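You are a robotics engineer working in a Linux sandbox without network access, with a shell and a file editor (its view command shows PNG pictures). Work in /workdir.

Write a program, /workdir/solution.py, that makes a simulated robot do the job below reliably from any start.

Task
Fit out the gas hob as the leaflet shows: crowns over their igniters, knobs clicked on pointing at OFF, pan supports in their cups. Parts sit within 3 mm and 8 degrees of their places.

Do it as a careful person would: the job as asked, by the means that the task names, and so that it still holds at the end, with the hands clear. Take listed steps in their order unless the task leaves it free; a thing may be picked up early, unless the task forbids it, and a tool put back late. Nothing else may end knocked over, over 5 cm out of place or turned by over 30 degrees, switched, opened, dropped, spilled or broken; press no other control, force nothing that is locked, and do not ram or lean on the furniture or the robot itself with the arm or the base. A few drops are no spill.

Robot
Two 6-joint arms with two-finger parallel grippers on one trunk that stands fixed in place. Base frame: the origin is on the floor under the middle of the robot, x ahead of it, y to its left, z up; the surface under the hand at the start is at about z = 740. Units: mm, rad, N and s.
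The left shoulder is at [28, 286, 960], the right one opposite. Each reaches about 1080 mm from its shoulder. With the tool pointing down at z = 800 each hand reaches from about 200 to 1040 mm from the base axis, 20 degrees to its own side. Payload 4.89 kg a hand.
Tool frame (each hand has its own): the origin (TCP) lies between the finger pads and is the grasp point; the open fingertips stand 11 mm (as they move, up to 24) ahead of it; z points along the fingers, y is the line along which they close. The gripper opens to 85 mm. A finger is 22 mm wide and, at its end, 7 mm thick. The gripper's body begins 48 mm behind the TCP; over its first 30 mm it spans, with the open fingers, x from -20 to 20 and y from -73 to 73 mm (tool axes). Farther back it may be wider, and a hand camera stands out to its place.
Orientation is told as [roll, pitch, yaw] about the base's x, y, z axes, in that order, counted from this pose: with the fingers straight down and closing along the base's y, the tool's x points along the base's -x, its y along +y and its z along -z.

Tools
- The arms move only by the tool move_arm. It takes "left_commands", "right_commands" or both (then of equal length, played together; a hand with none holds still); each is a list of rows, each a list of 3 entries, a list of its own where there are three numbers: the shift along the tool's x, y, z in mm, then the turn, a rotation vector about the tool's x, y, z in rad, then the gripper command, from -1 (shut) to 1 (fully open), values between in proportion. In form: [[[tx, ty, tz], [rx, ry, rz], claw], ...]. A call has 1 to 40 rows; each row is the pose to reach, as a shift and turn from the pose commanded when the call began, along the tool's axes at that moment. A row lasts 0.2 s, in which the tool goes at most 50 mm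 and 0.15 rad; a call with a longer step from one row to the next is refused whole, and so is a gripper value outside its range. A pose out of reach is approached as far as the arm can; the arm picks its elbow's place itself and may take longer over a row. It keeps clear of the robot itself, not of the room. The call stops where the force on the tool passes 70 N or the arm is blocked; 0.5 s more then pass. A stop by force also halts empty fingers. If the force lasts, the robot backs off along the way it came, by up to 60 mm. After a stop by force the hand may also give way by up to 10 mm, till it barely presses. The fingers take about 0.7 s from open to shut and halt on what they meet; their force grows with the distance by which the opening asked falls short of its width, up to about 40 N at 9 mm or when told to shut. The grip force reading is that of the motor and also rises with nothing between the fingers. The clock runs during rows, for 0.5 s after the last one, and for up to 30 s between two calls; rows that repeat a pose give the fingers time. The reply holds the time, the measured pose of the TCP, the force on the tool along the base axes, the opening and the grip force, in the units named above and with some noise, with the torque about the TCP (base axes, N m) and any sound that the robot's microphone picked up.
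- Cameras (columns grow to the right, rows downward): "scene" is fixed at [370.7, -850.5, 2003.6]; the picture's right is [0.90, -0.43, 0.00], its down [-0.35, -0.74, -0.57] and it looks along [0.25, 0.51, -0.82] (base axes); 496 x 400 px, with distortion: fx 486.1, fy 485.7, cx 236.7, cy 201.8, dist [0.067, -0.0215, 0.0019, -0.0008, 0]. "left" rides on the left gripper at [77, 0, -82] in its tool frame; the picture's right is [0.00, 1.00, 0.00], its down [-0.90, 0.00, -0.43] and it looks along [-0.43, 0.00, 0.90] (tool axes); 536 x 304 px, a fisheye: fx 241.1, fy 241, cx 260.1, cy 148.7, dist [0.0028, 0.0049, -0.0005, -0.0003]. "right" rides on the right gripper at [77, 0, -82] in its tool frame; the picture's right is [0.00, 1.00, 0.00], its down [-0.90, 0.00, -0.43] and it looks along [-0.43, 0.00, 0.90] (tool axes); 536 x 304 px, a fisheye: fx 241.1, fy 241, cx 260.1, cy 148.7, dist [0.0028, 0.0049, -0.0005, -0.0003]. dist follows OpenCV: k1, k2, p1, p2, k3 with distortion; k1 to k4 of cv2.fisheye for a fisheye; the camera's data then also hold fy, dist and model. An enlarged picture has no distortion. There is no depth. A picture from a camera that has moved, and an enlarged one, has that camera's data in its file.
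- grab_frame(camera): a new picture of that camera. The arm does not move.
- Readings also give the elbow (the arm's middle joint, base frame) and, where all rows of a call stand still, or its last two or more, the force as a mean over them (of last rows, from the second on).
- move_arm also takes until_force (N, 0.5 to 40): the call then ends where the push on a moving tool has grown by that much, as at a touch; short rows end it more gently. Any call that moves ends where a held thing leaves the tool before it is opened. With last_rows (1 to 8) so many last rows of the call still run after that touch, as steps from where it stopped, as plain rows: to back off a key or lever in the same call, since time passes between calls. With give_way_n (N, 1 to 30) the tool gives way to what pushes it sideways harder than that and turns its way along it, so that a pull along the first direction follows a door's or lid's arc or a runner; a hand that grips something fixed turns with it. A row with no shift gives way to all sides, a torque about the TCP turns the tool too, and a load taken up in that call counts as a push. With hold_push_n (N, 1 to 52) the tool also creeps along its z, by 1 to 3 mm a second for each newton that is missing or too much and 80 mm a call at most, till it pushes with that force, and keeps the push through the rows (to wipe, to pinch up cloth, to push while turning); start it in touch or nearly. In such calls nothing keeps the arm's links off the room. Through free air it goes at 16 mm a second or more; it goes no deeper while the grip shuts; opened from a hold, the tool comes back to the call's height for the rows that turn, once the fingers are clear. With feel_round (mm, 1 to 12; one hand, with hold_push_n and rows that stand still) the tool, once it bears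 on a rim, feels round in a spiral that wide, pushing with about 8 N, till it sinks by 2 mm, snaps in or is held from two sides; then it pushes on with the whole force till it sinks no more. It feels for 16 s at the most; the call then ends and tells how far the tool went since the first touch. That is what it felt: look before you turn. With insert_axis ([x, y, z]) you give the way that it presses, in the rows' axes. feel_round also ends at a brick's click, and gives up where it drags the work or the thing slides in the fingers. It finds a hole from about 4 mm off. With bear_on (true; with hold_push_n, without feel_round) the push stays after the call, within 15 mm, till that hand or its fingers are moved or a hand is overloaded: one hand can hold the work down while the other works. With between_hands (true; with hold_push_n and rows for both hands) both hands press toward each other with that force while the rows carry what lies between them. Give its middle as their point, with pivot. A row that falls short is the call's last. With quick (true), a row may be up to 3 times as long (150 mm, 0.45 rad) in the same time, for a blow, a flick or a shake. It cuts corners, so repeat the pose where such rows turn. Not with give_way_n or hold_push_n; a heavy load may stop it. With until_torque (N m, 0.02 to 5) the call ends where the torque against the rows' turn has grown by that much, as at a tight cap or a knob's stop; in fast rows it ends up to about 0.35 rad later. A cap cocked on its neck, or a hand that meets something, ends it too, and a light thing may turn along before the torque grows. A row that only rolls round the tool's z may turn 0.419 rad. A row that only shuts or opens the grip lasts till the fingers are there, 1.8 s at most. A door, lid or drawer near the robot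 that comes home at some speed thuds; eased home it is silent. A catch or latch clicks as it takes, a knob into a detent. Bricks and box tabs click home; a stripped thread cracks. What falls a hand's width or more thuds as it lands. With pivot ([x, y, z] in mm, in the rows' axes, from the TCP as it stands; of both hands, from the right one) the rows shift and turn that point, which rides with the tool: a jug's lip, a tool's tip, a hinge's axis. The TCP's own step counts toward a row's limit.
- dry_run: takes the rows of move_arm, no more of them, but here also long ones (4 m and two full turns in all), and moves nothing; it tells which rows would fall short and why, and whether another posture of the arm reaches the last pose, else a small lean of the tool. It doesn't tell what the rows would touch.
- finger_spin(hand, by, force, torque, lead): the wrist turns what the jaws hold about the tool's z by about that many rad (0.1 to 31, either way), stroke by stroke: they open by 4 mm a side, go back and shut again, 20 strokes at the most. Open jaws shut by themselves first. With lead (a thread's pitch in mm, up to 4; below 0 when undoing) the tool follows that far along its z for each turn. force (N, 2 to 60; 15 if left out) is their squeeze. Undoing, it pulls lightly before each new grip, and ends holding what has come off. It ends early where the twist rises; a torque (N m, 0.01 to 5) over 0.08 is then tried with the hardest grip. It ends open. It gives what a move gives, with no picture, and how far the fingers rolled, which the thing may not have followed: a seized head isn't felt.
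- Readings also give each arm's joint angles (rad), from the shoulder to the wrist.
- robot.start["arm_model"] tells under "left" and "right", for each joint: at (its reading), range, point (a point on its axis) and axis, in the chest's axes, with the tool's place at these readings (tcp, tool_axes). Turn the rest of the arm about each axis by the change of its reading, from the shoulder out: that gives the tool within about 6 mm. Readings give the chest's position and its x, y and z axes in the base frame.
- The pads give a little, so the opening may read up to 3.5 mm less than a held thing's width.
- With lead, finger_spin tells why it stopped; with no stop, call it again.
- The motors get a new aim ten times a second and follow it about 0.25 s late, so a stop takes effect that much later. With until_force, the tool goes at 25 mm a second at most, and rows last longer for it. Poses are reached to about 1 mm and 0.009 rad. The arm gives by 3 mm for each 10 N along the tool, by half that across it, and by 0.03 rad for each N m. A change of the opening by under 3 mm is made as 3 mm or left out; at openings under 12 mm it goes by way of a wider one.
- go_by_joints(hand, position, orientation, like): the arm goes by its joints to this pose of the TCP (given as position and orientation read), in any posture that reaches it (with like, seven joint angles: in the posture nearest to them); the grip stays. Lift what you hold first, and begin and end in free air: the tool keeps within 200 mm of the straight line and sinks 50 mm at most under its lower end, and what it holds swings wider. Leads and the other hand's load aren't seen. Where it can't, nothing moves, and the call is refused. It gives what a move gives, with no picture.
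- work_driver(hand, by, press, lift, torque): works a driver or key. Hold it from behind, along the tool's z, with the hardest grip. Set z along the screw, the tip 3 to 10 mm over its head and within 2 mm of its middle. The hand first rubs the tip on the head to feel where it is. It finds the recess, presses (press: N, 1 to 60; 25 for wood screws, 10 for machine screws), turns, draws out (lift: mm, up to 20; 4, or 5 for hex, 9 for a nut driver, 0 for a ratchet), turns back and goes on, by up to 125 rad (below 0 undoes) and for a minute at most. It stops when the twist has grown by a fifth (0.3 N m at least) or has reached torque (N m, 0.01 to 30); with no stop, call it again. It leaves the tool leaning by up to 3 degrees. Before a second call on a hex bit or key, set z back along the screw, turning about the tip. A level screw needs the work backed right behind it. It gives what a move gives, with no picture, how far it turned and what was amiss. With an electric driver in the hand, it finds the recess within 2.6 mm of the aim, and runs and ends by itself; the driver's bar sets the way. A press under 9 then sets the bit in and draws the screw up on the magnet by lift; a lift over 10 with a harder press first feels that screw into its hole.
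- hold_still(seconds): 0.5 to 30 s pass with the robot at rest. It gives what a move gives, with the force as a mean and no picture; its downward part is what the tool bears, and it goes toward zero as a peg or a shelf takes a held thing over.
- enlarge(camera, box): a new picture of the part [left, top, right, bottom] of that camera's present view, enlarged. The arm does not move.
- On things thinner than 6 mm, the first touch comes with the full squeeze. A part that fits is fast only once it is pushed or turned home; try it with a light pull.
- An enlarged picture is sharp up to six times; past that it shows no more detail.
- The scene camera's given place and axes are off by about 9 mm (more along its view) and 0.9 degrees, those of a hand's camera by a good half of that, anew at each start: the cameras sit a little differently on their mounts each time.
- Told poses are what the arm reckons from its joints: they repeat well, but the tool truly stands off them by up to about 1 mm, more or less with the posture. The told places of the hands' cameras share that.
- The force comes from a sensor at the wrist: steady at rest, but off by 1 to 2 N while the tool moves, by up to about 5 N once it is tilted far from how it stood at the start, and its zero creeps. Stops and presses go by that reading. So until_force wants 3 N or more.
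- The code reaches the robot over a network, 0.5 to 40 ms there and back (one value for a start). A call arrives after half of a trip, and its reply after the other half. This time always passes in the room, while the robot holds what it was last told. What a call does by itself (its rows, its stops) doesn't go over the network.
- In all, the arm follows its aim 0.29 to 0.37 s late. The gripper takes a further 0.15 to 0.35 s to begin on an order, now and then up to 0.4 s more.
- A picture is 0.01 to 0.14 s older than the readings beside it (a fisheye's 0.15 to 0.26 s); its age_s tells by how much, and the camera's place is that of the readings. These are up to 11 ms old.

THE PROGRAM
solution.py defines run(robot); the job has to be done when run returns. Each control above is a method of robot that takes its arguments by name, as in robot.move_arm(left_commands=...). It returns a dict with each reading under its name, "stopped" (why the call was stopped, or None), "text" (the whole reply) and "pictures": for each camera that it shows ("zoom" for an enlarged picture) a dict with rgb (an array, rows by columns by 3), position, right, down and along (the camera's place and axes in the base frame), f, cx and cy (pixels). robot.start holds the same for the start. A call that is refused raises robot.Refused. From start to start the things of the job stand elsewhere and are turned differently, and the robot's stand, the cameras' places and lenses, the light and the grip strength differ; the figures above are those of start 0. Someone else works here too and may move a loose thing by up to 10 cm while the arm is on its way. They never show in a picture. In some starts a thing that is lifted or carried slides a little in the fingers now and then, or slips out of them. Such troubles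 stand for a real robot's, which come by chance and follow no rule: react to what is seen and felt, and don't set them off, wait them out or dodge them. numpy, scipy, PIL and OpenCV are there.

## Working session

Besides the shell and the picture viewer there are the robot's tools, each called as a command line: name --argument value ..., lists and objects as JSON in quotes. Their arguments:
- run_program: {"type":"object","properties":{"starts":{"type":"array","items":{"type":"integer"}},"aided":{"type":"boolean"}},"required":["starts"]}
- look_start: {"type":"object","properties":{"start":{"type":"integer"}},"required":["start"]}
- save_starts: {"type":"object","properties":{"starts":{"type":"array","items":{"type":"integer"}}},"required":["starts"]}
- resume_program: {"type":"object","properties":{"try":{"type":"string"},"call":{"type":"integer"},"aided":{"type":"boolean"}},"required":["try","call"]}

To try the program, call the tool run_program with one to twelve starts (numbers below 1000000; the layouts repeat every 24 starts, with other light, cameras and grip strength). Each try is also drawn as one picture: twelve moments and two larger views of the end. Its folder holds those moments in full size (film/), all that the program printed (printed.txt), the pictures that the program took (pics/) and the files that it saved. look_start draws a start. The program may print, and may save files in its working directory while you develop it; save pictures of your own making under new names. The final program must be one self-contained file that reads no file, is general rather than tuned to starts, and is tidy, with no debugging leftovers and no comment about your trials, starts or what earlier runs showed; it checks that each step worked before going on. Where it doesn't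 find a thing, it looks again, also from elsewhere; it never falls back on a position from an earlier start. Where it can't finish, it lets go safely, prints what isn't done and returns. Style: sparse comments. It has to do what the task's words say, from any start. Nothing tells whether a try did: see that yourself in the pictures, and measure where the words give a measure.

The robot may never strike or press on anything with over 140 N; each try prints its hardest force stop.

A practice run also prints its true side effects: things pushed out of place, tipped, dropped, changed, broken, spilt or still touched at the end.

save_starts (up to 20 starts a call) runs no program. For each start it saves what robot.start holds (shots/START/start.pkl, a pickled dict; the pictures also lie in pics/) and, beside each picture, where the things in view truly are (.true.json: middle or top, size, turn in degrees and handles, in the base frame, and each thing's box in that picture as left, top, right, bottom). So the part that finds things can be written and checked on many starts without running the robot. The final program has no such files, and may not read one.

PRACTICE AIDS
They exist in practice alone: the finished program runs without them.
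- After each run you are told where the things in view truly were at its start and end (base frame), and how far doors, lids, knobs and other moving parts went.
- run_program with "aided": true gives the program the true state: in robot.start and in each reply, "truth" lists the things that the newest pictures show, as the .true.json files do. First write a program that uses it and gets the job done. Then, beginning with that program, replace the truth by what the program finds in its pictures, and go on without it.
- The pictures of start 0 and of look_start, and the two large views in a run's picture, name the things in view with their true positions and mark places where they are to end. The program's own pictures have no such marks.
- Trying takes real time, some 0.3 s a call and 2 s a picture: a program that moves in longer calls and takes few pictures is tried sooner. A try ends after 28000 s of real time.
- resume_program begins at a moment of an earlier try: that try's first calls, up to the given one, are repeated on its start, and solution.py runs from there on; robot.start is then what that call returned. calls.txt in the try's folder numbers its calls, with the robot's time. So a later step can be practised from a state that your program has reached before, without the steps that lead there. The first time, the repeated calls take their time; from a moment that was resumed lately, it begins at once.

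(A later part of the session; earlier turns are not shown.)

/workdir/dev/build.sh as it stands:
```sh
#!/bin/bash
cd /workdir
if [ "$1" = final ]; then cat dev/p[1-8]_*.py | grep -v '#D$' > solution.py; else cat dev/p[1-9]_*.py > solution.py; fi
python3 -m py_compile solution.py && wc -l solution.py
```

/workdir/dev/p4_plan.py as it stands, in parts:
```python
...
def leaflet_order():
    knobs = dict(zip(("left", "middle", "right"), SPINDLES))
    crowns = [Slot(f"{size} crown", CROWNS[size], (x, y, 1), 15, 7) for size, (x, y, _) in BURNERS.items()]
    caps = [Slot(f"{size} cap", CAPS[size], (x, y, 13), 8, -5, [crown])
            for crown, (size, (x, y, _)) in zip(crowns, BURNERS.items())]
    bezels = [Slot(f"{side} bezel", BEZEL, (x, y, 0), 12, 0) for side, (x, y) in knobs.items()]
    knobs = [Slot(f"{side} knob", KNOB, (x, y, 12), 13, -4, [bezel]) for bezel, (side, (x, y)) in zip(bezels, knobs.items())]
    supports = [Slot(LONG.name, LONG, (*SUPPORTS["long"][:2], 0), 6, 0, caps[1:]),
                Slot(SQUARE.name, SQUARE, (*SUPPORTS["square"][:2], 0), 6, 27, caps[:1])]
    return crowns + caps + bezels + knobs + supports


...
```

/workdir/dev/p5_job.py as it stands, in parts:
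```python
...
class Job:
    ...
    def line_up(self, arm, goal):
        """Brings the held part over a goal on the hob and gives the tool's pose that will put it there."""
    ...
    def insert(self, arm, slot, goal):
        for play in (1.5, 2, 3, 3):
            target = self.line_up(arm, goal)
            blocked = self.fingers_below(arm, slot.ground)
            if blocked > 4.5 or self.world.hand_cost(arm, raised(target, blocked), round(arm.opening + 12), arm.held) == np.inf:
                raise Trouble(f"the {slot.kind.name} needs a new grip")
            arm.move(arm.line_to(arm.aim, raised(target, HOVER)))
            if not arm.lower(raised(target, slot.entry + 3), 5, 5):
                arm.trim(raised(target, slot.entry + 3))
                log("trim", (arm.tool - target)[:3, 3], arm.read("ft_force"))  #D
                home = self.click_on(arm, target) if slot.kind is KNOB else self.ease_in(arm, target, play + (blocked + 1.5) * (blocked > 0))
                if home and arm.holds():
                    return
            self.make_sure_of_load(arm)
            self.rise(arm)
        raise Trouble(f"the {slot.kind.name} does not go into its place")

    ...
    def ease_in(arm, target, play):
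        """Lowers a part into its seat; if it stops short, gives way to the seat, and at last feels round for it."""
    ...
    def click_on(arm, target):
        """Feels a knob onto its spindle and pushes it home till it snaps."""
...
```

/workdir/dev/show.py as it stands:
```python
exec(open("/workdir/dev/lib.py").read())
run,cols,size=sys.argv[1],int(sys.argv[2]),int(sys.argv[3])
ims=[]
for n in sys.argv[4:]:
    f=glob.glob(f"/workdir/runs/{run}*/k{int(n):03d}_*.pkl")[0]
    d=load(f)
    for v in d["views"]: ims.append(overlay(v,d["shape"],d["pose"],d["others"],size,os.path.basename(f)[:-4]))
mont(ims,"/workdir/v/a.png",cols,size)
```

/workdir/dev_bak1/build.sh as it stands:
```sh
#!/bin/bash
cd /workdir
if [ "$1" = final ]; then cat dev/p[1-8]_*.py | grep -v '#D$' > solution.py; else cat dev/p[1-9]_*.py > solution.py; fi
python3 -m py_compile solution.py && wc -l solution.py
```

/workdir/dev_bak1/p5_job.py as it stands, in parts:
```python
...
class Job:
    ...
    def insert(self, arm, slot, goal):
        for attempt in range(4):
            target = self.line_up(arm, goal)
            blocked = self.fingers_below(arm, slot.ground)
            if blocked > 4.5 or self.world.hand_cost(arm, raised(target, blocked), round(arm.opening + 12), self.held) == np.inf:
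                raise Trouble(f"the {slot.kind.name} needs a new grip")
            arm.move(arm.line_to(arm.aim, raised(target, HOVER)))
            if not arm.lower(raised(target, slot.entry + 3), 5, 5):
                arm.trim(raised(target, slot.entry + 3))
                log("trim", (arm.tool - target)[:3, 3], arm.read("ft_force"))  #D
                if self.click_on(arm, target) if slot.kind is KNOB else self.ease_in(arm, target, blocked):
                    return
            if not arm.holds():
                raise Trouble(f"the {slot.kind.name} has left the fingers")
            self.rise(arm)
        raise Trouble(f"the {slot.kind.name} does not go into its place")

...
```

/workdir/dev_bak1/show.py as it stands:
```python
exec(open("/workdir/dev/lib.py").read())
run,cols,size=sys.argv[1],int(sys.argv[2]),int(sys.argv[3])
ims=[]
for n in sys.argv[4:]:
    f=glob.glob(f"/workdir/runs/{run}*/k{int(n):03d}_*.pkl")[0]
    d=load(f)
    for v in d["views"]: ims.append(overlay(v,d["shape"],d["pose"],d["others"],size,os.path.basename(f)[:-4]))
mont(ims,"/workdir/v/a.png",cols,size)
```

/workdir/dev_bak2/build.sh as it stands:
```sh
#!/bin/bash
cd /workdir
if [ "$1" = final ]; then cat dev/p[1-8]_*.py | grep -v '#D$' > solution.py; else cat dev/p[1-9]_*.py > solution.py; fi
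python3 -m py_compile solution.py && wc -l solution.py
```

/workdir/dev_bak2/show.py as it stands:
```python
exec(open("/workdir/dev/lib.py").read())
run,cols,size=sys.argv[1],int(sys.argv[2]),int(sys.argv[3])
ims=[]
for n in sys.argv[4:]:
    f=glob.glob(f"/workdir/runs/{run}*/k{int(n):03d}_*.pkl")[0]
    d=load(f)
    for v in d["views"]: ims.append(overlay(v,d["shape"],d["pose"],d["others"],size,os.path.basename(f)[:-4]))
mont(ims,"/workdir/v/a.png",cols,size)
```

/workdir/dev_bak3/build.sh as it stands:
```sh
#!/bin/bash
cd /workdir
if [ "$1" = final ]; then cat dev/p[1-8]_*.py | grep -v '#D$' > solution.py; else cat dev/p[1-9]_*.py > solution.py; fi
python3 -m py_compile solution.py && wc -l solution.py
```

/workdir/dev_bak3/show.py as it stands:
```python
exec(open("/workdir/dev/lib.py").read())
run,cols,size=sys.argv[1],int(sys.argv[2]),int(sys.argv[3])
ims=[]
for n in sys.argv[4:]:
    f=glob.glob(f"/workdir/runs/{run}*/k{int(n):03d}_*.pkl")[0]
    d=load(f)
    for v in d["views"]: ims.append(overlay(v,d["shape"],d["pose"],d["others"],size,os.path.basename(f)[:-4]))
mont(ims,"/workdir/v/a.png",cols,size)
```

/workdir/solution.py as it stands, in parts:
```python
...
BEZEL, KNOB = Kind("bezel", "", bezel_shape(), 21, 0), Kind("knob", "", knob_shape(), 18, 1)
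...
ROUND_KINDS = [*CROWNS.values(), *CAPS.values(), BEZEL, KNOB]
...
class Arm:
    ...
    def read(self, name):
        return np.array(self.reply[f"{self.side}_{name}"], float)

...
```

```bash
cd /workdir; python3 - <<'E'
def sub(f,a,b):
    s=open(f).read(); assert s.count(a)==1,(f,a,s.count(a)); open(f,"w").write(s.replace(a,b))
sub("dev/p5_job.py",'''        for play in (1.5, 2, 3, 3):
            target = self.line_up(arm, goal)
''','''        for attempt in range(4):
            target = self.line_up(arm, goal)
''')
sub("dev/p5_job.py",'''                home = self.click_on(arm, target) if slot.kind is KNOB else self.ease_in(arm, target, play + (blocked + 1.5) * (blocked > 0))
''','''                play = blocked + (3 if slot.kind in ROUND_KINDS or attempt > 1 else 1.5)
                home = self.click_on(arm, target) if slot.kind is KNOB else self.ease_in(arm, target, play)
''')
sub("dev/p4_plan.py","(x, y, 13), 8, -5","(x, y, 13.6), 8, -5")
E
dev/build.sh final; python3 -m pyflakes solution.py 2>&1 | head; awk 'length>132{print FILENAME": "FNR": "length}' solution.py; grep -n "log(\|keep(\|truth\|pickle\|open(\|#D" solution.py; grep -n "#" solution.py; diff final_v1.py solution.py; cp solution.py final_v2.py; rm -rf dev_bak4; cp -r dev dev_bak4
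```

```text
1690 solution.py
python3.13: No module named pyflakes
33:# ---------------------------------------------------------------- geometry
187:# ---------------------------------------------------------------- models
357:# ---------------------------------------------------------------- pictures
791:# ---------------------------------------------------------------- arms
984:# ---------------------------------------------------------------- planning
1221:# ---------------------------------------------------------------- the job
1234:    # ------------------------------------------------------------ moving
1269:    # ------------------------------------------------------------ finding
1398:    # ------------------------------------------------------------ handling
15a16
> TABLE_FRONT, TABLE_SIDE = -268.0, 650.0
361,365c362,363
<     def __init__(self, picture, lens, opening):
<         self.picture, self.lens, self.gripper = picture, lens, gripper_shape(round(opening))
<         self.told = frame(picture["position"])
<         self.told[:3, :3] = Rotation.from_matrix(np.c_[picture["right"], picture["down"], picture["along"]]).as_matrix()
<         self.tool = self.told @ inv(CAMERA)
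---
>     def __init__(self, picture, tool, lens, opening):
>         self.picture, self.tool, self.lens, self.gripper = picture, tool, lens, gripper_shape(round(opening))
371c369
<         return self.told @ frame(self.lens[:3], self.lens[3:6])
---
>         return self.tool @ CAMERA @ frame(self.lens[:3], self.lens[3:6])
929c927
<         return View(self.robot.grab_frame(camera=self.side)["pictures"][self.side], self.lens, self.opening)
---
>         return View(self.robot.grab_frame(camera=self.side)["pictures"][self.side], self.tool, self.lens, self.opening)
933c931
<         return View(reply["pictures"]["zoom"], self.lens, self.opening)
---
>         return View(reply["pictures"]["zoom"], self.tool, self.lens, self.opening)
1012c1010
<     caps = [Slot(f"{size} cap", CAPS[size], (x, y, 13), 8, -5, [crown])
---
>     caps = [Slot(f"{size} cap", CAPS[size], (x, y, 13.6), 8, -5, [crown])
1091a1090,1093
>     def within_table(self, points, margin):
>         x, y, _ = apply(inv(self.hob), points).T
>         return bool(np.all((x > TABLE_FRONT + margin) & (np.abs(y) < TABLE_SIDE - margin)))
> 
1093,1094c1095
<         x, y, _ = apply(inv(self.hob), place)
<         return x > -280 and abs(y) < 670 and not self.on_hob(place, 10)
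---
>         return self.within_table(place, -15) and not self.on_hob(place, 10)
1153a1155
>                 points = apply(pose, thing.kind.shape.skin)
1155c1157
<                 if not barred and self.clearance(apply(pose, thing.kind.shape.skin), thing, 16, spot[2] < 0) > 15:
---
>                 if not barred and self.within_table(points, 12) and self.clearance(points, thing, 16, spot[2] < 0) > 15:
1465c1467
<         for _ in range(4):
---
>         for attempt in range(4):
1473c1475,1476
<                 home = self.click_on(arm, target) if slot.kind is KNOB else self.ease_in(arm, target, blocked)
---
>                 play = blocked + (3 if slot.kind in ROUND_KINDS or attempt > 1 else 1.5)
>                 home = self.click_on(arm, target) if slot.kind is KNOB else self.ease_in(arm, target, play)
1481c1484
<     def ease_in(arm, target, blocked):
---
>     def ease_in(arm, target, play):
1486c1489
<             if arm.tool[2, 3] - target[2, 3] < 1.5 + (blocked + 1.5) * (blocked > 0):
---
>             if arm.tool[2, 3] - target[2, 3] < play:
```

run_program --starts '[112,113,114,115,116,117,118,119,120,121,122,123]'

```text
start 112: the program ran to its end; ended at 781 s after 404 calls; force stops 0; side effects: none; picture: runs/033_start112/film.png
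truly, at the start (base frame, mm): small burner crown middle [839.0, -307.0, 750.0], turned -110.0 degrees; small burner cap middle [916.0, -361.0, 747.0], turned -94.0 degrees; medium burner crown middle [711.0, -426.0, 750.0], turned -155.0 degrees; medium burner cap middle [919.0, -449.0, 747.0], turned -58.0 degrees; large burner crown middle [755.0, -544.0, 750.0], turned 149.0 degrees; large burner cap middle [826.0, -397.0, 747.0], turned 96.0 degrees; knob bezel middle [1035.0, -362.0, 744.0], turned 87.0 degrees; knob bezel middle [1001.0, -520.0, 744.0], turned -168.0 degrees; knob bezel middle [851.0, -564.0, 744.0], turned -119.0 degrees; long pan support middle [680.0, 371.0, 763.0], turned -88.0 degrees; square pan support middle [547.0, -412.0, 763.0], turned 90.0 degrees; hob knob middle [823.0, 237.0, 754.0], turned 66.0 degrees; hob knob middle [899.0, 342.0, 754.0], turned -63.0 degrees; hob knob middle [997.0, 386.0, 754.0], turned 3.0 degrees
truly, at the end (base frame, mm): small burner crown middle [669.0, 73.0, 793.0], turned -90.0 degrees; small burner cap middle [676.0, 72.0, 803.0], turned -83.0 degrees; medium burner crown middle [844.0, 73.0, 793.0], turned -90.0 degrees; medium burner cap middle [851.0, 73.0, 803.0], turned -29.0 degrees; large burner crown middle [784.0, -143.0, 793.0], turned -90.0 degrees; large burner cap middle [792.0, -144.0, 803.0], turned 116.0 degrees; knob bezel middle [540.0, -110.0, 786.0], turned -85.0 degrees; knob bezel middle [540.0, -35.0, 786.0], turned 32.0 degrees; knob bezel middle [540.0, 40.0, 786.0], turned -69.0 degrees; long pan support middle [765.0, 72.0, 805.0], turned -90.0 degrees; square pan support middle [792.0, -144.0, 805.0], turned 90.0 degrees; hob knob middle [540.0, 40.0, 808.0],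 turned -90.0 degrees; hob knob middle [540.0, -35.0, 808.0], turned -90.0 degrees; hob knob middle [540.0, -110.0, 808.0], turned -90.0 degrees
The hob is fitted out.

start 113: the program ran to its end; ended at 821 s after 411 calls; force stops 0; side effects: none; picture: runs/033_start113/film.png
truly, at the start (base frame, mm): small burner crown middle [717.0, -345.0, 750.0], turned -74.0 degrees; small burner cap middle [601.0, -526.0, 747.0], turned -127.0 degrees; medium burner crown middle [733.0, -425.0, 750.0], turned -116.0 degrees; medium burner cap middle [851.0, -459.0, 747.0], turned -96.0 degrees; large burner crown middle [772.0, -606.0, 750.0], turned 60.0 degrees; large burner cap middle [876.0, -558.0, 747.0], turned 85.0 degrees; knob bezel middle [1045.0, -384.0, 744.0], turned -63.0 degrees; knob bezel middle [879.0, -385.0, 744.0], turned 164.0 degrees; knob bezel middle [1099.0, -495.0, 744.0], turned -102.0 degrees; long pan support middle [617.0, 403.0, 763.0], turned 155.0 degrees; square pan support middle [564.0, -385.0, 763.0], turned -89.0 degrees; hob knob middle [1035.0, 324.0, 754.0], turned -135.0 degrees; hob knob middle [956.0, 297.0, 754.0], turned -143.0 degrees; hob knob middle [816.0, 389.0, 754.0], turned 106.0 degrees
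truly, at the end (base frame, mm): small burner crown middle [669.0, 73.0, 793.0], turned -90.0 degrees; small burner cap middle [676.0, 72.0, 803.0], turned -27.0 degrees; medium burner crown middle [845.0, 73.0, 793.0], turned -90.0 degrees; medium burner cap middle [852.0, 73.0, 803.0], turned -56.0 degrees; large burner crown middle [784.0, -143.0, 793.0], turned -90.0 degrees; large burner cap middle [792.0, -144.0, 803.0], turned 144.0 degrees; knob bezel middle [540.0, -35.0, 786.0], turned 127.0 degrees; knob bezel middle [540.0, 40.0, 786.0], turned -156.0 degrees; knob bezel middle [540.0, -110.0, 786.0], turned 67.0 degrees; long pan support middle [765.0, 72.0, 805.0], turned 90.0 degrees; square pan support middle [792.0, -143.0, 805.0], turned -90.0 degrees; hob knob middle [540.0, -110.0, 808.0], turned -90.0 degrees; hob knob middle [540.0, -35.0, 808.0], turned -90.0 degrees; hob knob middle [540.0, 40.0, 808.0], turned -90.0 degrees
The hob is fitted out.

start 114: the program ran to its end; ended at 710 s after 377 calls; force stops 0; side effects: none; picture: runs/033_start114/film.png
truly, at the start (base frame, mm): small burner crown middle [750.0, -375.0, 750.0], turned -144.0 degrees; small burner cap middle [850.0, -375.0, 747.0], turned 55.0 degrees; medium burner crown middle [750.0, -464.0, 750.0], turned -107.0 degrees; medium burner cap middle [966.0, -389.0, 747.0], turned 69.0 degrees; large burner crown middle [632.0, -645.0, 750.0], turned -82.0 degrees; large burner cap middle [822.0, -591.0, 747.0], turned -178.0 degrees; knob bezel middle [1044.0, -577.0, 744.0], turned -4.0 degrees; knob bezel middle [858.0, -459.0, 744.0], turned -42.0 degrees; knob bezel middle [975.0, -555.0, 744.0], turned -134.0 degrees; long pan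 support middle [653.0, 319.0, 763.0], turned -90.0 degrees; square pan support middle [557.0, -483.0, 763.0], turned -87.0 degrees; hob knob middle [877.0, 213.0, 754.0], turned -28.0 degrees; hob knob middle [958.0, 427.0, 754.0], turned -117.0 degrees; hob knob middle [767.0, 454.0, 754.0], turned 28.0 degrees
truly, at the end (base frame, mm): small burner crown middle [669.0, 23.0, 793.0], turned -90.0 degrees; small burner cap middle [677.0, 23.0, 803.0], turned 105.0 degrees; medium burner crown middle [844.0, 23.0, 793.0], turned -90.0 degrees; medium burner cap middle [851.0, 22.0, 803.0], turned 49.0 degrees; large burner crown middle [784.0, -193.0, 793.0], turned -90.0 degrees; large burner cap middle [792.0, -194.0, 803.0], turned -148.0 degrees; knob bezel middle [540.0, -160.0, 786.0], turned 165.0 degrees; knob bezel middle [540.0, -10.0, 786.0], turned -1.0 degrees; knob bezel middle [540.0, -85.0, 786.0], turned -97.0 degrees; long pan support middle [765.0, 23.0, 805.0], turned -90.0 degrees; square pan support middle [792.0, -193.0, 805.0], turned -90.0 degrees; hob knob middle [540.0, -85.0, 808.0], turned -90.0 degrees; hob knob middle [540.0, -160.0, 808.0], turned -90.0 degrees; hob knob middle [540.0, -10.0, 808.0], turned -90.0 degrees
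The hob is fitted out.

start 115: the program ran to its end; ended at 781 s after 395 calls; force stops 0; side effects: none; picture: runs/033_start115/film.png
truly, at the start (base frame, mm): small burner crown middle [759.0, -248.0, 750.0], turned 76.0 degrees; small burner cap middle [1057.0, -390.0, 747.0], turned 37.0 degrees; medium burner crown middle [753.0, -328.0, 750.0], turned 165.0 degrees; medium burner cap middle [882.0, -387.0, 747.0], turned -75.0 degrees; large burner crown middle [598.0, -511.0, 750.0], turned 103.0 degrees; large burner cap middle [848.0, -518.0, 747.0], turned 104.0 degrees; knob bezel middle [854.0, -309.0, 744.0], turned -164.0 degrees; knob bezel middle [999.0, -307.0, 744.0], turned 147.0 degrees; knob bezel middle [973.0, -458.0, 744.0], turned -132.0 degrees; long pan support middle [607.0, 460.0, 763.0], turned -1.0 degrees; square pan support middle [576.0, -348.0, 763.0], turned -2.0 degrees; hob knob middle [825.0, 320.0, 754.0], turned 95.0 degrees; hob knob middle [947.0, 386.0, 754.0], turned 153.0 degrees; hob knob middle [900.0, 564.0, 754.0], turned 164.0 degrees
truly, at the end (base frame, mm): small burner crown middle [670.0, 123.0, 793.0], turned -90.0 degrees; small burner cap middle [677.0, 122.0, 803.0], turned 66.0 degrees; medium burner crown middle [844.0, 122.0, 793.0], turned -90.0 degrees; medium burner cap middle [850.0, 123.0, 803.0], turned -35.0 degrees; large burner crown middle [785.0, -93.0, 793.0], turned -90.0 degrees; large burner cap middle [792.0, -93.0, 803.0], turned 133.0 degrees; knob bezel middle [540.0, 90.0, 786.0], turned -134.0 degrees; knob bezel middle [540.0, -60.0, 786.0], turned -23.0 degrees; knob bezel middle [540.0, 15.0, 786.0], turned -91.0 degrees; long pan support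 middle [765.0, 123.0, 805.0], turned -90.0 degrees; square pan support middle [792.0, -93.0, 805.0], turned 0.0 degrees; hob knob middle [540.0, 90.0, 808.0], turned -90.0 degrees; hob knob middle [540.0, -60.0, 808.0], turned -90.0 degrees; hob knob middle [540.0, 15.0, 808.0], turned -90.0 degrees
The hob is fitted out.

start 116: the program ran to its end; ended at 782 s after 397 calls; force stops 0; side effects: none; picture: runs/033_start116/film.png
truly, at the start (base frame, mm): small burner crown middle [726.0, -336.0, 750.0], turned -75.0 degrees; small burner cap middle [834.0, -335.0, 747.0], turned -104.0 degrees; medium burner crown middle [760.0, -466.0, 750.0], turned -152.0 degrees; medium burner cap middle [846.0, -452.0, 747.0], turned -85.0 degrees; large burner crown middle [713.0, -603.0, 750.0], turned -72.0 degrees; large burner cap middle [848.0, -580.0, 747.0], turned 69.0 degrees; knob bezel middle [1081.0, -337.0, 744.0], turned -104.0 degrees; knob bezel middle [943.0, -324.0, 744.0], turned 142.0 degrees; knob bezel middle [933.0, -482.0, 744.0], turned 75.0 degrees; long pan support middle [638.0, 323.0, 763.0], turned -92.0 degrees; square pan support middle [569.0, -447.0, 763.0], turned -87.0 degrees; hob knob middle [1066.0, 252.0, 754.0], turned -169.0 degrees; hob knob middle [962.0, 314.0, 754.0], turned 44.0 degrees; hob knob middle [926.0, 497.0, 754.0], turned -71.0 degrees
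truly, at the end (base frame, mm): small burner crown middle [669.0, 73.0, 793.0], turned -90.0 degrees; small burner cap middle [677.0, 72.0, 803.0], turned -15.0 degrees; medium burner crown middle [844.0, 73.0, 793.0], turned -90.0 degrees; medium burner cap middle [851.0, 73.0, 803.0], turned -47.0 degrees; large burner crown middle [784.0, -144.0, 793.0], turned -90.0 degrees; large burner cap middle [791.0, -143.0, 803.0], turned 109.0 degrees; knob bezel middle [540.0, -110.0, 786.0], turned 56.0 degrees; knob bezel middle [540.0, -35.0, 786.0], turned -119.0 degrees; knob bezel middle [540.0, 40.0, 786.0], turned 115.0 degrees; long pan support middle [765.0, 73.0, 805.0], turned -90.0 degrees; square pan support middle [792.0, -143.0, 805.0], turned -90.0 degrees; hob knob middle [540.0, -110.0, 808.0], turned -90.0 degrees; hob knob middle [540.0, -35.0, 808.0], turned -90.0 degrees; hob knob middle [540.0, 40.0, 808.0], turned -89.0 degrees
The hob is fitted out.

start 117: the program ran to its end; ended at 807 s after 413 calls; force stops 0; side effects: none; picture: runs/033_start117/film.png
truly, at the start (base frame, mm): small burner crown middle [737.0, -233.0, 750.0], turned -65.0 degrees; small burner cap middle [812.0, -278.0, 747.0], turned -92.0 degrees; medium burner crown middle [713.0, -316.0, 750.0], turned -126.0 degrees; medium burner cap middle [932.0, -254.0, 747.0], turned -78.0 degrees; large burner crown middle [722.0, -423.0, 750.0], turned -38.0 degrees; large burner cap middle [1042.0, -257.0, 747.0], turned 143.0 degrees; knob bezel middle [917.0, -421.0, 744.0], turned -177.0 degrees; knob bezel middle [831.0, -352.0, 744.0], turned 90.0 degrees; knob bezel middle [906.0, -525.0, 744.0], turned 83.0 degrees; long pan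 support middle [643.0, 447.0, 763.0], turned -90.0 degrees; square pan support middle [562.0, -286.0, 763.0], turned -92.0 degrees; hob knob middle [1049.0, 287.0, 754.0], turned 87.0 degrees; hob knob middle [950.0, 370.0, 754.0], turned 80.0 degrees; hob knob middle [890.0, 539.0, 754.0], turned 173.0 degrees
truly, at the end (base frame, mm): small burner crown middle [671.0, 172.0, 793.0], turned -90.0 degrees; small burner cap middle [679.0, 172.0, 803.0], turned -112.0 degrees; medium burner crown middle [845.0, 172.0, 793.0], turned -90.0 degrees; medium burner cap middle [853.0, 172.0, 803.0], turned -57.0 degrees; large burner crown middle [784.0, -43.0, 793.0], turned -90.0 degrees; large burner cap middle [792.0, -44.0, 803.0], turned 163.0 degrees; knob bezel middle [540.0, -11.0, 786.0], turned -137.0 degrees; knob bezel middle [540.0, 140.0, 786.0], turned 130.0 degrees; knob bezel middle [540.0, 65.0, 786.0], turned 133.0 degrees; long pan support middle [765.0, 172.0, 805.0], turned -90.0 degrees; square pan support middle [793.0, -44.0, 805.0], turned -90.0 degrees; hob knob middle [540.0, -10.0, 808.0], turned -90.0 degrees; hob knob middle [540.0, 65.0, 808.0], turned -90.0 degrees; hob knob middle [540.0, 140.0, 808.0], turned -90.0 degrees
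The hob is fitted out.

start 118: the program ran to its end; ended at 930 s after 444 calls; force stops 0; side effects: none; picture: runs/033_start118/film.png
truly, at the start (base frame, mm): small burner crown middle [730.0, -199.0, 750.0], turned 72.0 degrees; small burner cap middle [863.0, -215.0, 747.0], turned -102.0 degrees; medium burner crown middle [834.0, -313.0, 750.0], turned -149.0 degrees; medium burner cap middle [1040.0, -344.0, 747.0], turned 103.0 degrees; large burner crown middle [635.0, -454.0, 750.0], turned 29.0 degrees; large burner cap middle [858.0, -502.0, 747.0], turned 106.0 degrees; knob bezel middle [942.0, -305.0, 744.0], turned -14.0 degrees; knob bezel middle [970.0, -233.0, 744.0], turned 76.0 degrees; knob bezel middle [936.0, -394.0, 744.0], turned -11.0 degrees; long pan support middle [639.0, 478.0, 763.0], turned 68.0 degrees; square pan support middle [572.0, -300.0, 763.0], turned -90.0 degrees; hob knob middle [1056.0, 286.0, 754.0], turned -51.0 degrees; hob knob middle [962.0, 398.0, 754.0], turned 63.0 degrees; hob knob middle [872.0, 444.0, 754.0], turned 179.0 degrees
truly, at the end (base frame, mm): small burner crown middle [669.0, 173.0, 793.0], turned -90.0 degrees; small burner cap middle [677.0, 172.0, 803.0], turned -142.0 degrees; medium burner crown middle [845.0, 173.0, 793.0], turned -90.0 degrees; medium burner cap middle [852.0, 174.0, 803.0], turned 133.0 degrees; large burner crown middle [785.0, -43.0, 793.0], turned -90.0 degrees; large burner cap middle [791.0, -43.0, 803.0], turned 96.0 degrees; knob bezel middle [540.0, 65.0, 786.0], turned 16.0 degrees; knob bezel middle [540.0, -10.0, 786.0], turned -123.0 degrees; knob bezel middle [540.0, 140.0, 786.0], turned 30.0 degrees; long pan support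 middle [765.0, 173.0, 805.0], turned 90.0 degrees; square pan support middle [792.0, -43.0, 805.0], turned -90.0 degrees; hob knob middle [540.0, -10.0, 808.0], turned -90.0 degrees; hob knob middle [540.0, 65.0, 808.0], turned -90.0 degrees; hob knob middle [540.0, 140.0, 808.0], turned -90.0 degrees
The hob is fitted out.

start 119: the program ran to its end; ended at 799 s after 407 calls; force stops 0; side effects: none; picture: runs/033_start119/film.png
truly, at the start (base frame, mm): small burner crown middle [704.0, -339.0, 750.0], turned -68.0 degrees; small burner cap middle [816.0, -342.0, 747.0], turned -158.0 degrees; medium burner crown middle [715.0, -436.0, 750.0], turned 75.0 degrees; medium burner cap middle [824.0, -442.0, 747.0], turned -83.0 degrees; large burner crown middle [745.0, -585.0, 750.0], turned 162.0 degrees; large burner cap middle [923.0, -569.0, 747.0], turned 99.0 degrees; knob bezel middle [1038.0, -314.0, 744.0], turned -137.0 degrees; knob bezel middle [608.0, -535.0, 744.0], turned 65.0 degrees; knob bezel middle [1083.0, -402.0, 744.0], turned -96.0 degrees; long pan support middle [585.0, 418.0, 763.0], turned -177.0 degrees; square pan support middle [547.0, -384.0, 763.0], turned -89.0 degrees; hob knob middle [799.0, 383.0, 754.0], turned 62.0 degrees; hob knob middle [881.0, 313.0, 754.0], turned 149.0 degrees; hob knob middle [981.0, 399.0, 754.0], turned -154.0 degrees
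truly, at the end (base frame, mm): small burner crown middle [669.0, 73.0, 793.0], turned -90.0 degrees; small burner cap middle [677.0, 73.0, 803.0], turned -128.0 degrees; medium burner crown middle [844.0, 72.0, 793.0], turned -90.0 degrees; medium burner cap middle [851.0, 72.0, 803.0], turned -44.0 degrees; large burner crown middle [784.0, -144.0, 793.0], turned -90.0 degrees; large burner cap middle [791.0, -143.0, 803.0], turned 129.0 degrees; knob bezel middle [540.0, -35.0, 786.0], turned 93.0 degrees; knob bezel middle [540.0, 40.0, 786.0], turned 155.0 degrees; knob bezel middle [540.0, -111.0, 786.0], turned 74.0 degrees; long pan support middle [765.0, 73.0, 805.0], turned 90.0 degrees; square pan support middle [792.0, -144.0, 805.0], turned -90.0 degrees; hob knob middle [540.0, 40.0, 808.0], turned -90.0 degrees; hob knob middle [540.0, -35.0, 808.0], turned -90.0 degrees; hob knob middle [540.0, -110.0, 808.0], turned -90.0 degrees
The hob is fitted out.

start 120: the program ran to its end; ended at 746 s after 391 calls; force stops 0; side effects: none; picture: runs/033_start120/film.png
truly, at the start (base frame, mm): small burner crown middle [748.0, -269.0, 750.0], turned -154.0 degrees; small burner cap middle [867.0, -317.0, 747.0], turned -68.0 degrees; medium burner crown middle [729.0, -361.0, 750.0], turned 98.0 degrees; medium burner cap middle [1021.0, -440.0, 747.0], turned -167.0 degrees; large burner crown middle [570.0, -496.0, 750.0], turned 23.0 degrees; large burner cap middle [895.0, -519.0, 747.0], turned 106.0 degrees; knob bezel middle [974.0, -335.0, 744.0], turned 141.0 degrees; knob bezel middle [852.0, -393.0, 744.0], turned 30.0 degrees; knob bezel middle [739.0, -475.0, 744.0], turned -112.0 degrees; long pan support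 middle [631.0, 403.0, 763.0], turned -90.0 degrees; square pan support middle [574.0, -338.0, 763.0], turned -91.0 degrees; hob knob middle [1057.0, 338.0, 754.0], turned 169.0 degrees; hob knob middle [866.0, 382.0, 754.0], turned -102.0 degrees; hob knob middle [917.0, 536.0, 754.0], turned -46.0 degrees
truly, at the end (base frame, mm): small burner crown middle [670.0, 123.0, 793.0], turned -90.0 degrees; small burner cap middle [677.0, 123.0, 803.0], turned -38.0 degrees; medium burner crown middle [846.0, 120.0, 793.0], turned -67.0 degrees; medium burner cap middle [852.0, 123.0, 803.0], turned -127.0 degrees; large burner crown middle [784.0, -93.0, 793.0], turned -90.0 degrees; large burner cap middle [792.0, -93.0, 803.0], turned 136.0 degrees; knob bezel middle [540.0, -60.0, 786.0], turned 161.0 degrees; knob bezel middle [540.0, 15.0, 786.0], turned 70.0 degrees; knob bezel middle [540.0, 90.0, 786.0], turned -62.0 degrees; long pan support middle [765.0, 123.0, 805.0], turned -90.0 degrees; square pan support middle [791.0, -94.0, 805.0], turned -90.0 degrees; hob knob middle [540.0, -60.0, 808.0], turned -89.0 degrees; hob knob middle [540.0, 90.0, 808.0], turned -90.0 degrees; hob knob middle [540.0, 15.0, 808.0], turned -90.0 degrees
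The hob is fitted out.

start 121: the program ran to its end; ended at 816 s after 418 calls; force stops 0; side effects: none; picture: runs/033_start121/film.png
truly, at the start (base frame, mm): small burner crown middle [731.0, -281.0, 750.0], turned -67.0 degrees; small burner cap middle [815.0, -293.0, 747.0], turned 5.0 degrees; medium burner crown middle [729.0, -364.0, 750.0], turned -125.0 degrees; medium burner cap middle [977.0, -388.0, 747.0], turned -2.0 degrees; large burner crown middle [788.0, -511.0, 750.0], turned 13.0 degrees; large burner cap middle [928.0, -534.0, 747.0], turned 127.0 degrees; knob bezel middle [899.0, -293.0, 744.0], turned -34.0 degrees; knob bezel middle [1086.0, -219.0, 744.0], turned 139.0 degrees; knob bezel middle [861.0, -370.0, 744.0], turned 163.0 degrees; long pan support middle [674.0, 402.0, 763.0], turned -85.0 degrees; square pan support middle [562.0, -383.0, 763.0], turned 165.0 degrees; hob knob middle [895.0, 304.0, 754.0], turned 118.0 degrees; hob knob middle [891.0, 362.0, 754.0], turned -85.0 degrees; hob knob middle [901.0, 516.0, 754.0], turned 20.0 degrees
truly, at the end (base frame, mm): small burner crown middle [670.0, 123.0, 793.0], turned -90.0 degrees; small burner cap middle [676.0, 122.0, 803.0], turned 46.0 degrees; medium burner crown middle [845.0, 123.0, 793.0], turned -90.0 degrees; medium burner cap middle [852.0, 124.0, 803.0], turned 28.0 degrees; large burner crown middle [784.0, -94.0, 793.0], turned -93.0 degrees; large burner cap middle [791.0, -94.0, 803.0], turned 176.0 degrees; knob bezel middle [540.0, 15.0, 786.0], turned -3.0 degrees; knob bezel middle [540.0, -60.0, 786.0], turned -70.0 degrees; knob bezel middle [540.0, 90.0, 786.0], turned -157.0 degrees; long pan support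 middle [765.0, 123.0, 805.0], turned -90.0 degrees; square pan support middle [792.0, -93.0, 805.0], turned 180.0 degrees; hob knob middle [540.0, 15.0, 808.0], turned -90.0 degrees; hob knob middle [540.0, 90.0, 808.0], turned -90.0 degrees; hob knob middle [540.0, -60.0, 808.0], turned -90.0 degrees
The hob is fitted out.

start 122: the program ran to its end; ended at 831 s after 409 calls; force stops 0; side effects: none; picture: runs/033_start122/film.png
truly, at the start (base frame, mm): small burner crown middle [720.0, -282.0, 750.0], turned 80.0 degrees; small burner cap middle [807.0, -274.0, 747.0], turned -4.0 degrees; medium burner crown middle [791.0, -367.0, 750.0], turned -6.0 degrees; medium burner cap middle [957.0, -297.0, 747.0], turned 17.0 degrees; large burner crown middle [769.0, -566.0, 750.0], turned -94.0 degrees; large burner cap middle [899.0, -533.0, 747.0], turned 138.0 degrees; knob bezel middle [874.0, -278.0, 744.0], turned 162.0 degrees; knob bezel middle [742.0, -454.0, 744.0], turned -106.0 degrees; knob bezel middle [1107.0, -348.0, 744.0], turned 93.0 degrees; long pan support middle [687.0, 370.0, 763.0], turned -93.0 degrees; square pan support middle [574.0, -385.0, 763.0], turned -88.0 degrees; hob knob middle [914.0, 325.0, 754.0], turned 103.0 degrees; hob knob middle [1022.0, 373.0, 754.0], turned -126.0 degrees; hob knob middle [960.0, 462.0, 754.0], turned 54.0 degrees
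truly, at the end (base frame, mm): small burner crown middle [669.0, 123.0, 793.0], turned -90.0 degrees; small burner cap middle [677.0, 123.0, 803.0], turned -43.0 degrees; medium burner crown middle [844.0, 123.0, 793.0], turned -90.0 degrees; medium burner cap middle [851.0, 123.0, 803.0], turned 46.0 degrees; large burner crown middle [784.0, -93.0, 793.0], turned -90.0 degrees; large burner cap middle [791.0, -93.0, 803.0], turned 167.0 degrees; knob bezel middle [540.0, 15.0, 786.0], turned 132.0 degrees; knob bezel middle [540.0, 90.0, 786.0], turned -57.0 degrees; knob bezel middle [540.0, -60.0, 786.0], turned -167.0 degrees; long pan support middle [765.0, 123.0, 805.0], turned -90.0 degrees; square pan support middle [792.0, -93.0, 805.0], turned -90.0 degrees; hob knob middle [540.0, 90.0, 808.0], turned -90.0 degrees; hob knob middle [540.0, -60.0, 808.0], turned -90.0 degrees; hob knob middle [540.0, 15.0, 808.0], turned -90.0 degrees
The hob is fitted out.

start 123: the program ran to its end; ended at 778 s after 399 calls; force stops 0; side effects: none; picture: runs/033_start123/film.png
truly, at the start (base frame, mm): small burner crown middle [712.0, -273.0, 750.0], turned 43.0 degrees; small burner cap middle [1069.0, -265.0, 747.0], turned 97.0 degrees; medium burner crown middle [783.0, -362.0, 750.0], turned -13.0 degrees; medium burner cap middle [773.0, -508.0, 747.0], turned 146.0 degrees; large burner crown middle [673.0, -526.0, 750.0], turned -158.0 degrees; large burner cap middle [879.0, -353.0, 747.0], turned 83.0 degrees; knob bezel middle [817.0, -255.0, 744.0], turned 20.0 degrees; knob bezel middle [922.0, -473.0, 744.0], turned 169.0 degrees; knob bezel middle [1072.0, -338.0, 744.0], turned 132.0 degrees; long pan support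 middle [663.0, 424.0, 763.0], turned -99.0 degrees; square pan support middle [561.0, -340.0, 763.0], turned -96.0 degrees; hob knob middle [892.0, 302.0, 754.0], turned -89.0 degrees; hob knob middle [939.0, 366.0, 754.0], turned 56.0 degrees; hob knob middle [1010.0, 376.0, 754.0], turned 156.0 degrees
truly, at the end (base frame, mm): small burner crown middle [670.0, 123.0, 793.0], turned -90.0 degrees; small burner cap middle [678.0, 123.0, 803.0], turned 127.0 degrees; medium burner crown middle [844.0, 122.0, 793.0], turned -90.0 degrees; medium burner cap middle [851.0, 122.0, 803.0], turned -164.0 degrees; large burner crown middle [785.0, -93.0, 793.0], turned -90.0 degrees; large burner cap middle [792.0, -93.0, 803.0], turned 102.0 degrees; knob bezel middle [540.0, 90.0, 786.0], turned -40.0 degrees; knob bezel middle [540.0, 15.0, 786.0], turned -151.0 degrees; knob bezel middle [540.0, -60.0, 786.0], turned -65.0 degrees; long pan support middle [765.0, 123.0, 805.0], turned -90.0 degrees; square pan support middle [792.0, -93.0, 805.0], turned -90.0 degrees; hob knob middle [540.0, 90.0, 808.0], turned -90.0 degrees; hob knob middle [540.0, 15.0, 808.0], turned -90.0 degrees; hob knob middle [540.0, -60.0, 808.0], turned -90.0 degrees
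The hob is fitted out.
```

```bash
cd /workdir; dev/build.sh; ls runs/033_start120/pics | grep png | sed -n 40,110p | tr '\n' ' '
```

```text
1741 solution.py
071_left.png 072_zoom.png 076_left.png 081_right.png 082_zoom.png 084_zoom.png 085_zoom.png 086_zoom.png 087_zoom.png 089_right.png 090_zoom.png 091_zoom.png 092_zoom.png 095_right.png 096_zoom.png 100_right.png 103_zoom.png 111_zoom.png 122_zoom.png 126_zoom.png 135_zoom.png 146_zoom.png 148_zoom.png 156_zoom.png 163_zoom.png 165_zoom.png 173_zoom.png 184_zoom.png 186_zoom.png 194_zoom.png 205_zoom.png 207_zoom.png 215_zoom.png 225_zoom.png 228_zoom.png 236_zoom.png 243_zoom.png 245_zoom.png 254_zoom.png 260_zoom.png 262_zoom.png 271_zoom.png 282_zoom.png 285_zoom.png 293_zoom.png 304_zoom.png 307_zoom.png 314_zoom.png 326_zoom.png 328_zoom.png 345_zoom.png 353_zoom.png 363_zoom.png 365_zoom.png 369_zoom.png 371_zoom.png 373_left.png 374_zoom.png 381_left.png 382_zoom.png 390_left.png 391_zoom.png 394_right.png 395_zoom.png 402_right.png 403_zoom.png 412_right.png 413_zoom.png 415_zoom.png 418_zoom.png 420_zoom.png 
```

run_program --starts '[120]' --aided true

```text
start 120: the program ran to its end; ended at 802 s after 416 calls; force stops 0; side effects: none; picture: runs/034_start120/film.png
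truly, at the start (base frame, mm): small burner crown middle [748.0, -269.0, 750.0], turned -154.0 degrees; small burner cap middle [867.0, -317.0, 747.0], turned -68.0 degrees; medium burner crown middle [729.0, -361.0, 750.0], turned 98.0 degrees; medium burner cap middle [1021.0, -440.0, 747.0], turned -167.0 degrees; large burner crown middle [570.0, -496.0, 750.0], turned 23.0 degrees; large burner cap middle [895.0, -519.0, 747.0], turned 106.0 degrees; knob bezel middle [974.0, -335.0, 744.0], turned 141.0 degrees; knob bezel middle [852.0, -393.0, 744.0], turned 30.0 degrees; knob bezel middle [739.0, -475.0, 744.0], turned -112.0 degrees; long pan support middle [631.0, 403.0, 763.0], turned -90.0 degrees; square pan support middle [574.0, -338.0, 763.0], turned -91.0 degrees; hob knob middle [1057.0, 338.0, 754.0], turned 169.0 degrees; hob knob middle [866.0, 382.0, 754.0], turned -102.0 degrees; hob knob middle [917.0, 536.0, 754.0], turned -46.0 degrees
truly, at the end (base frame, mm): small burner crown middle [670.0, 123.0, 793.0], turned -90.0 degrees; small burner cap middle [677.0, 123.0, 803.0], turned -38.0 degrees; medium burner crown middle [845.0, 120.0, 793.0], turned -73.0 degrees; medium burner cap middle [851.0, 123.0, 803.0], turned -127.0 degrees; large burner crown middle [785.0, -93.0, 793.0], turned -90.0 degrees; large burner cap middle [791.0, -93.0, 803.0], turned 136.0 degrees; knob bezel middle [540.0, -60.0, 786.0], turned 167.0 degrees; knob bezel middle [540.0, 15.0, 786.0], turned 51.0 degrees; knob bezel middle [540.0, 90.0, 786.0], turned -62.0 degrees; long pan support middle [764.0, 123.0, 805.0], turned -90.0 degrees; square pan support middle [792.0, -94.0, 805.0], turned -90.0 degrees; hob knob middle [540.0, -60.0, 808.0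], turned -90.0 degrees; hob knob middle [540.0, 90.0, 808.0], turned -90.0 degrees; hob knob middle [540.0, 15.0, 808.0], turned -90.0 degrees
The hob is fitted out.
```

```bash
cd /workdir; cp final_v2.py solution.py; R=$(ls -d runs/0*_start120 | tail -1); echo $R; grep -n "spot.*medium crown" $R/log.txt; grep -A16 "== medium crown" $R/log.txt | cut -c1-200
```

```text
runs/034_start120
21:spot [ 723.97 -360.14] medium crown 0.744 [721.85 -361.74 739.86 | -0.0 0.0 164.2]
== medium crown right True [ 721.85 -361.74] [-0.28 -0.1   2.83] [ 0.3   0.02 -0.06] t 182.4
   #026 sight
sight medium crown [0.23 0.47 0.02 | -0.0 0.0 0.2] 0.472
shut 52.4 53.5 36.8 [0.5 0.3 0.8]
   #027 held
held [0.34 0.12 -0.15 | -0.1 -0.2 6.0] 0.509 52.4
target [-0.49 -0.17 -0.17 | -0.0 0.0 0.0] 0.802
trim [-0.24  0.03 17.83] [-0.1  0.6 -0.1]
down [ 0.16 -0.17 -0.47] [-0.2  0.3  0.6] 3
   #028 sight
sight medium crown [-0.57 -0.43 -1.33 | -0.2 0.1 -0.4] 0.411
seated? [-0.57 -0.43 -1.33 | -0.2 0.1 -0.4]
== small crown right True [ 751.42 -275.26] [-0.   -0.    1.14] [0.   0.   0.56] t 221.5
   #029 sight
sight small crown [-0.12 -0.26 0.06 | -0.0 -0.0 0.0] 0.686
shut 40.5 41.5 36.9 [0.6 0.  0.2]
   #030 held
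```

```bash
cd /workdir; sed -n 18,22p runs/034_start120/log.txt; N=$(sed -n 20p runs/034_start120/log.txt | tr -dc 0-9); python3 dev/show.py 034 2 800 $N 26 27 28
```

```text
   #012 spot
spot [ 737.47 -475.64] bezel 0.981 [739.92 -474.66 739.86 | -0.0 0.0 180.0]
   #013 spot
spot [ 723.97 -360.14] medium crown 0.744 [721.85 -361.74 739.86 | -0.0 0.0 164.2]
   #014 spot
```

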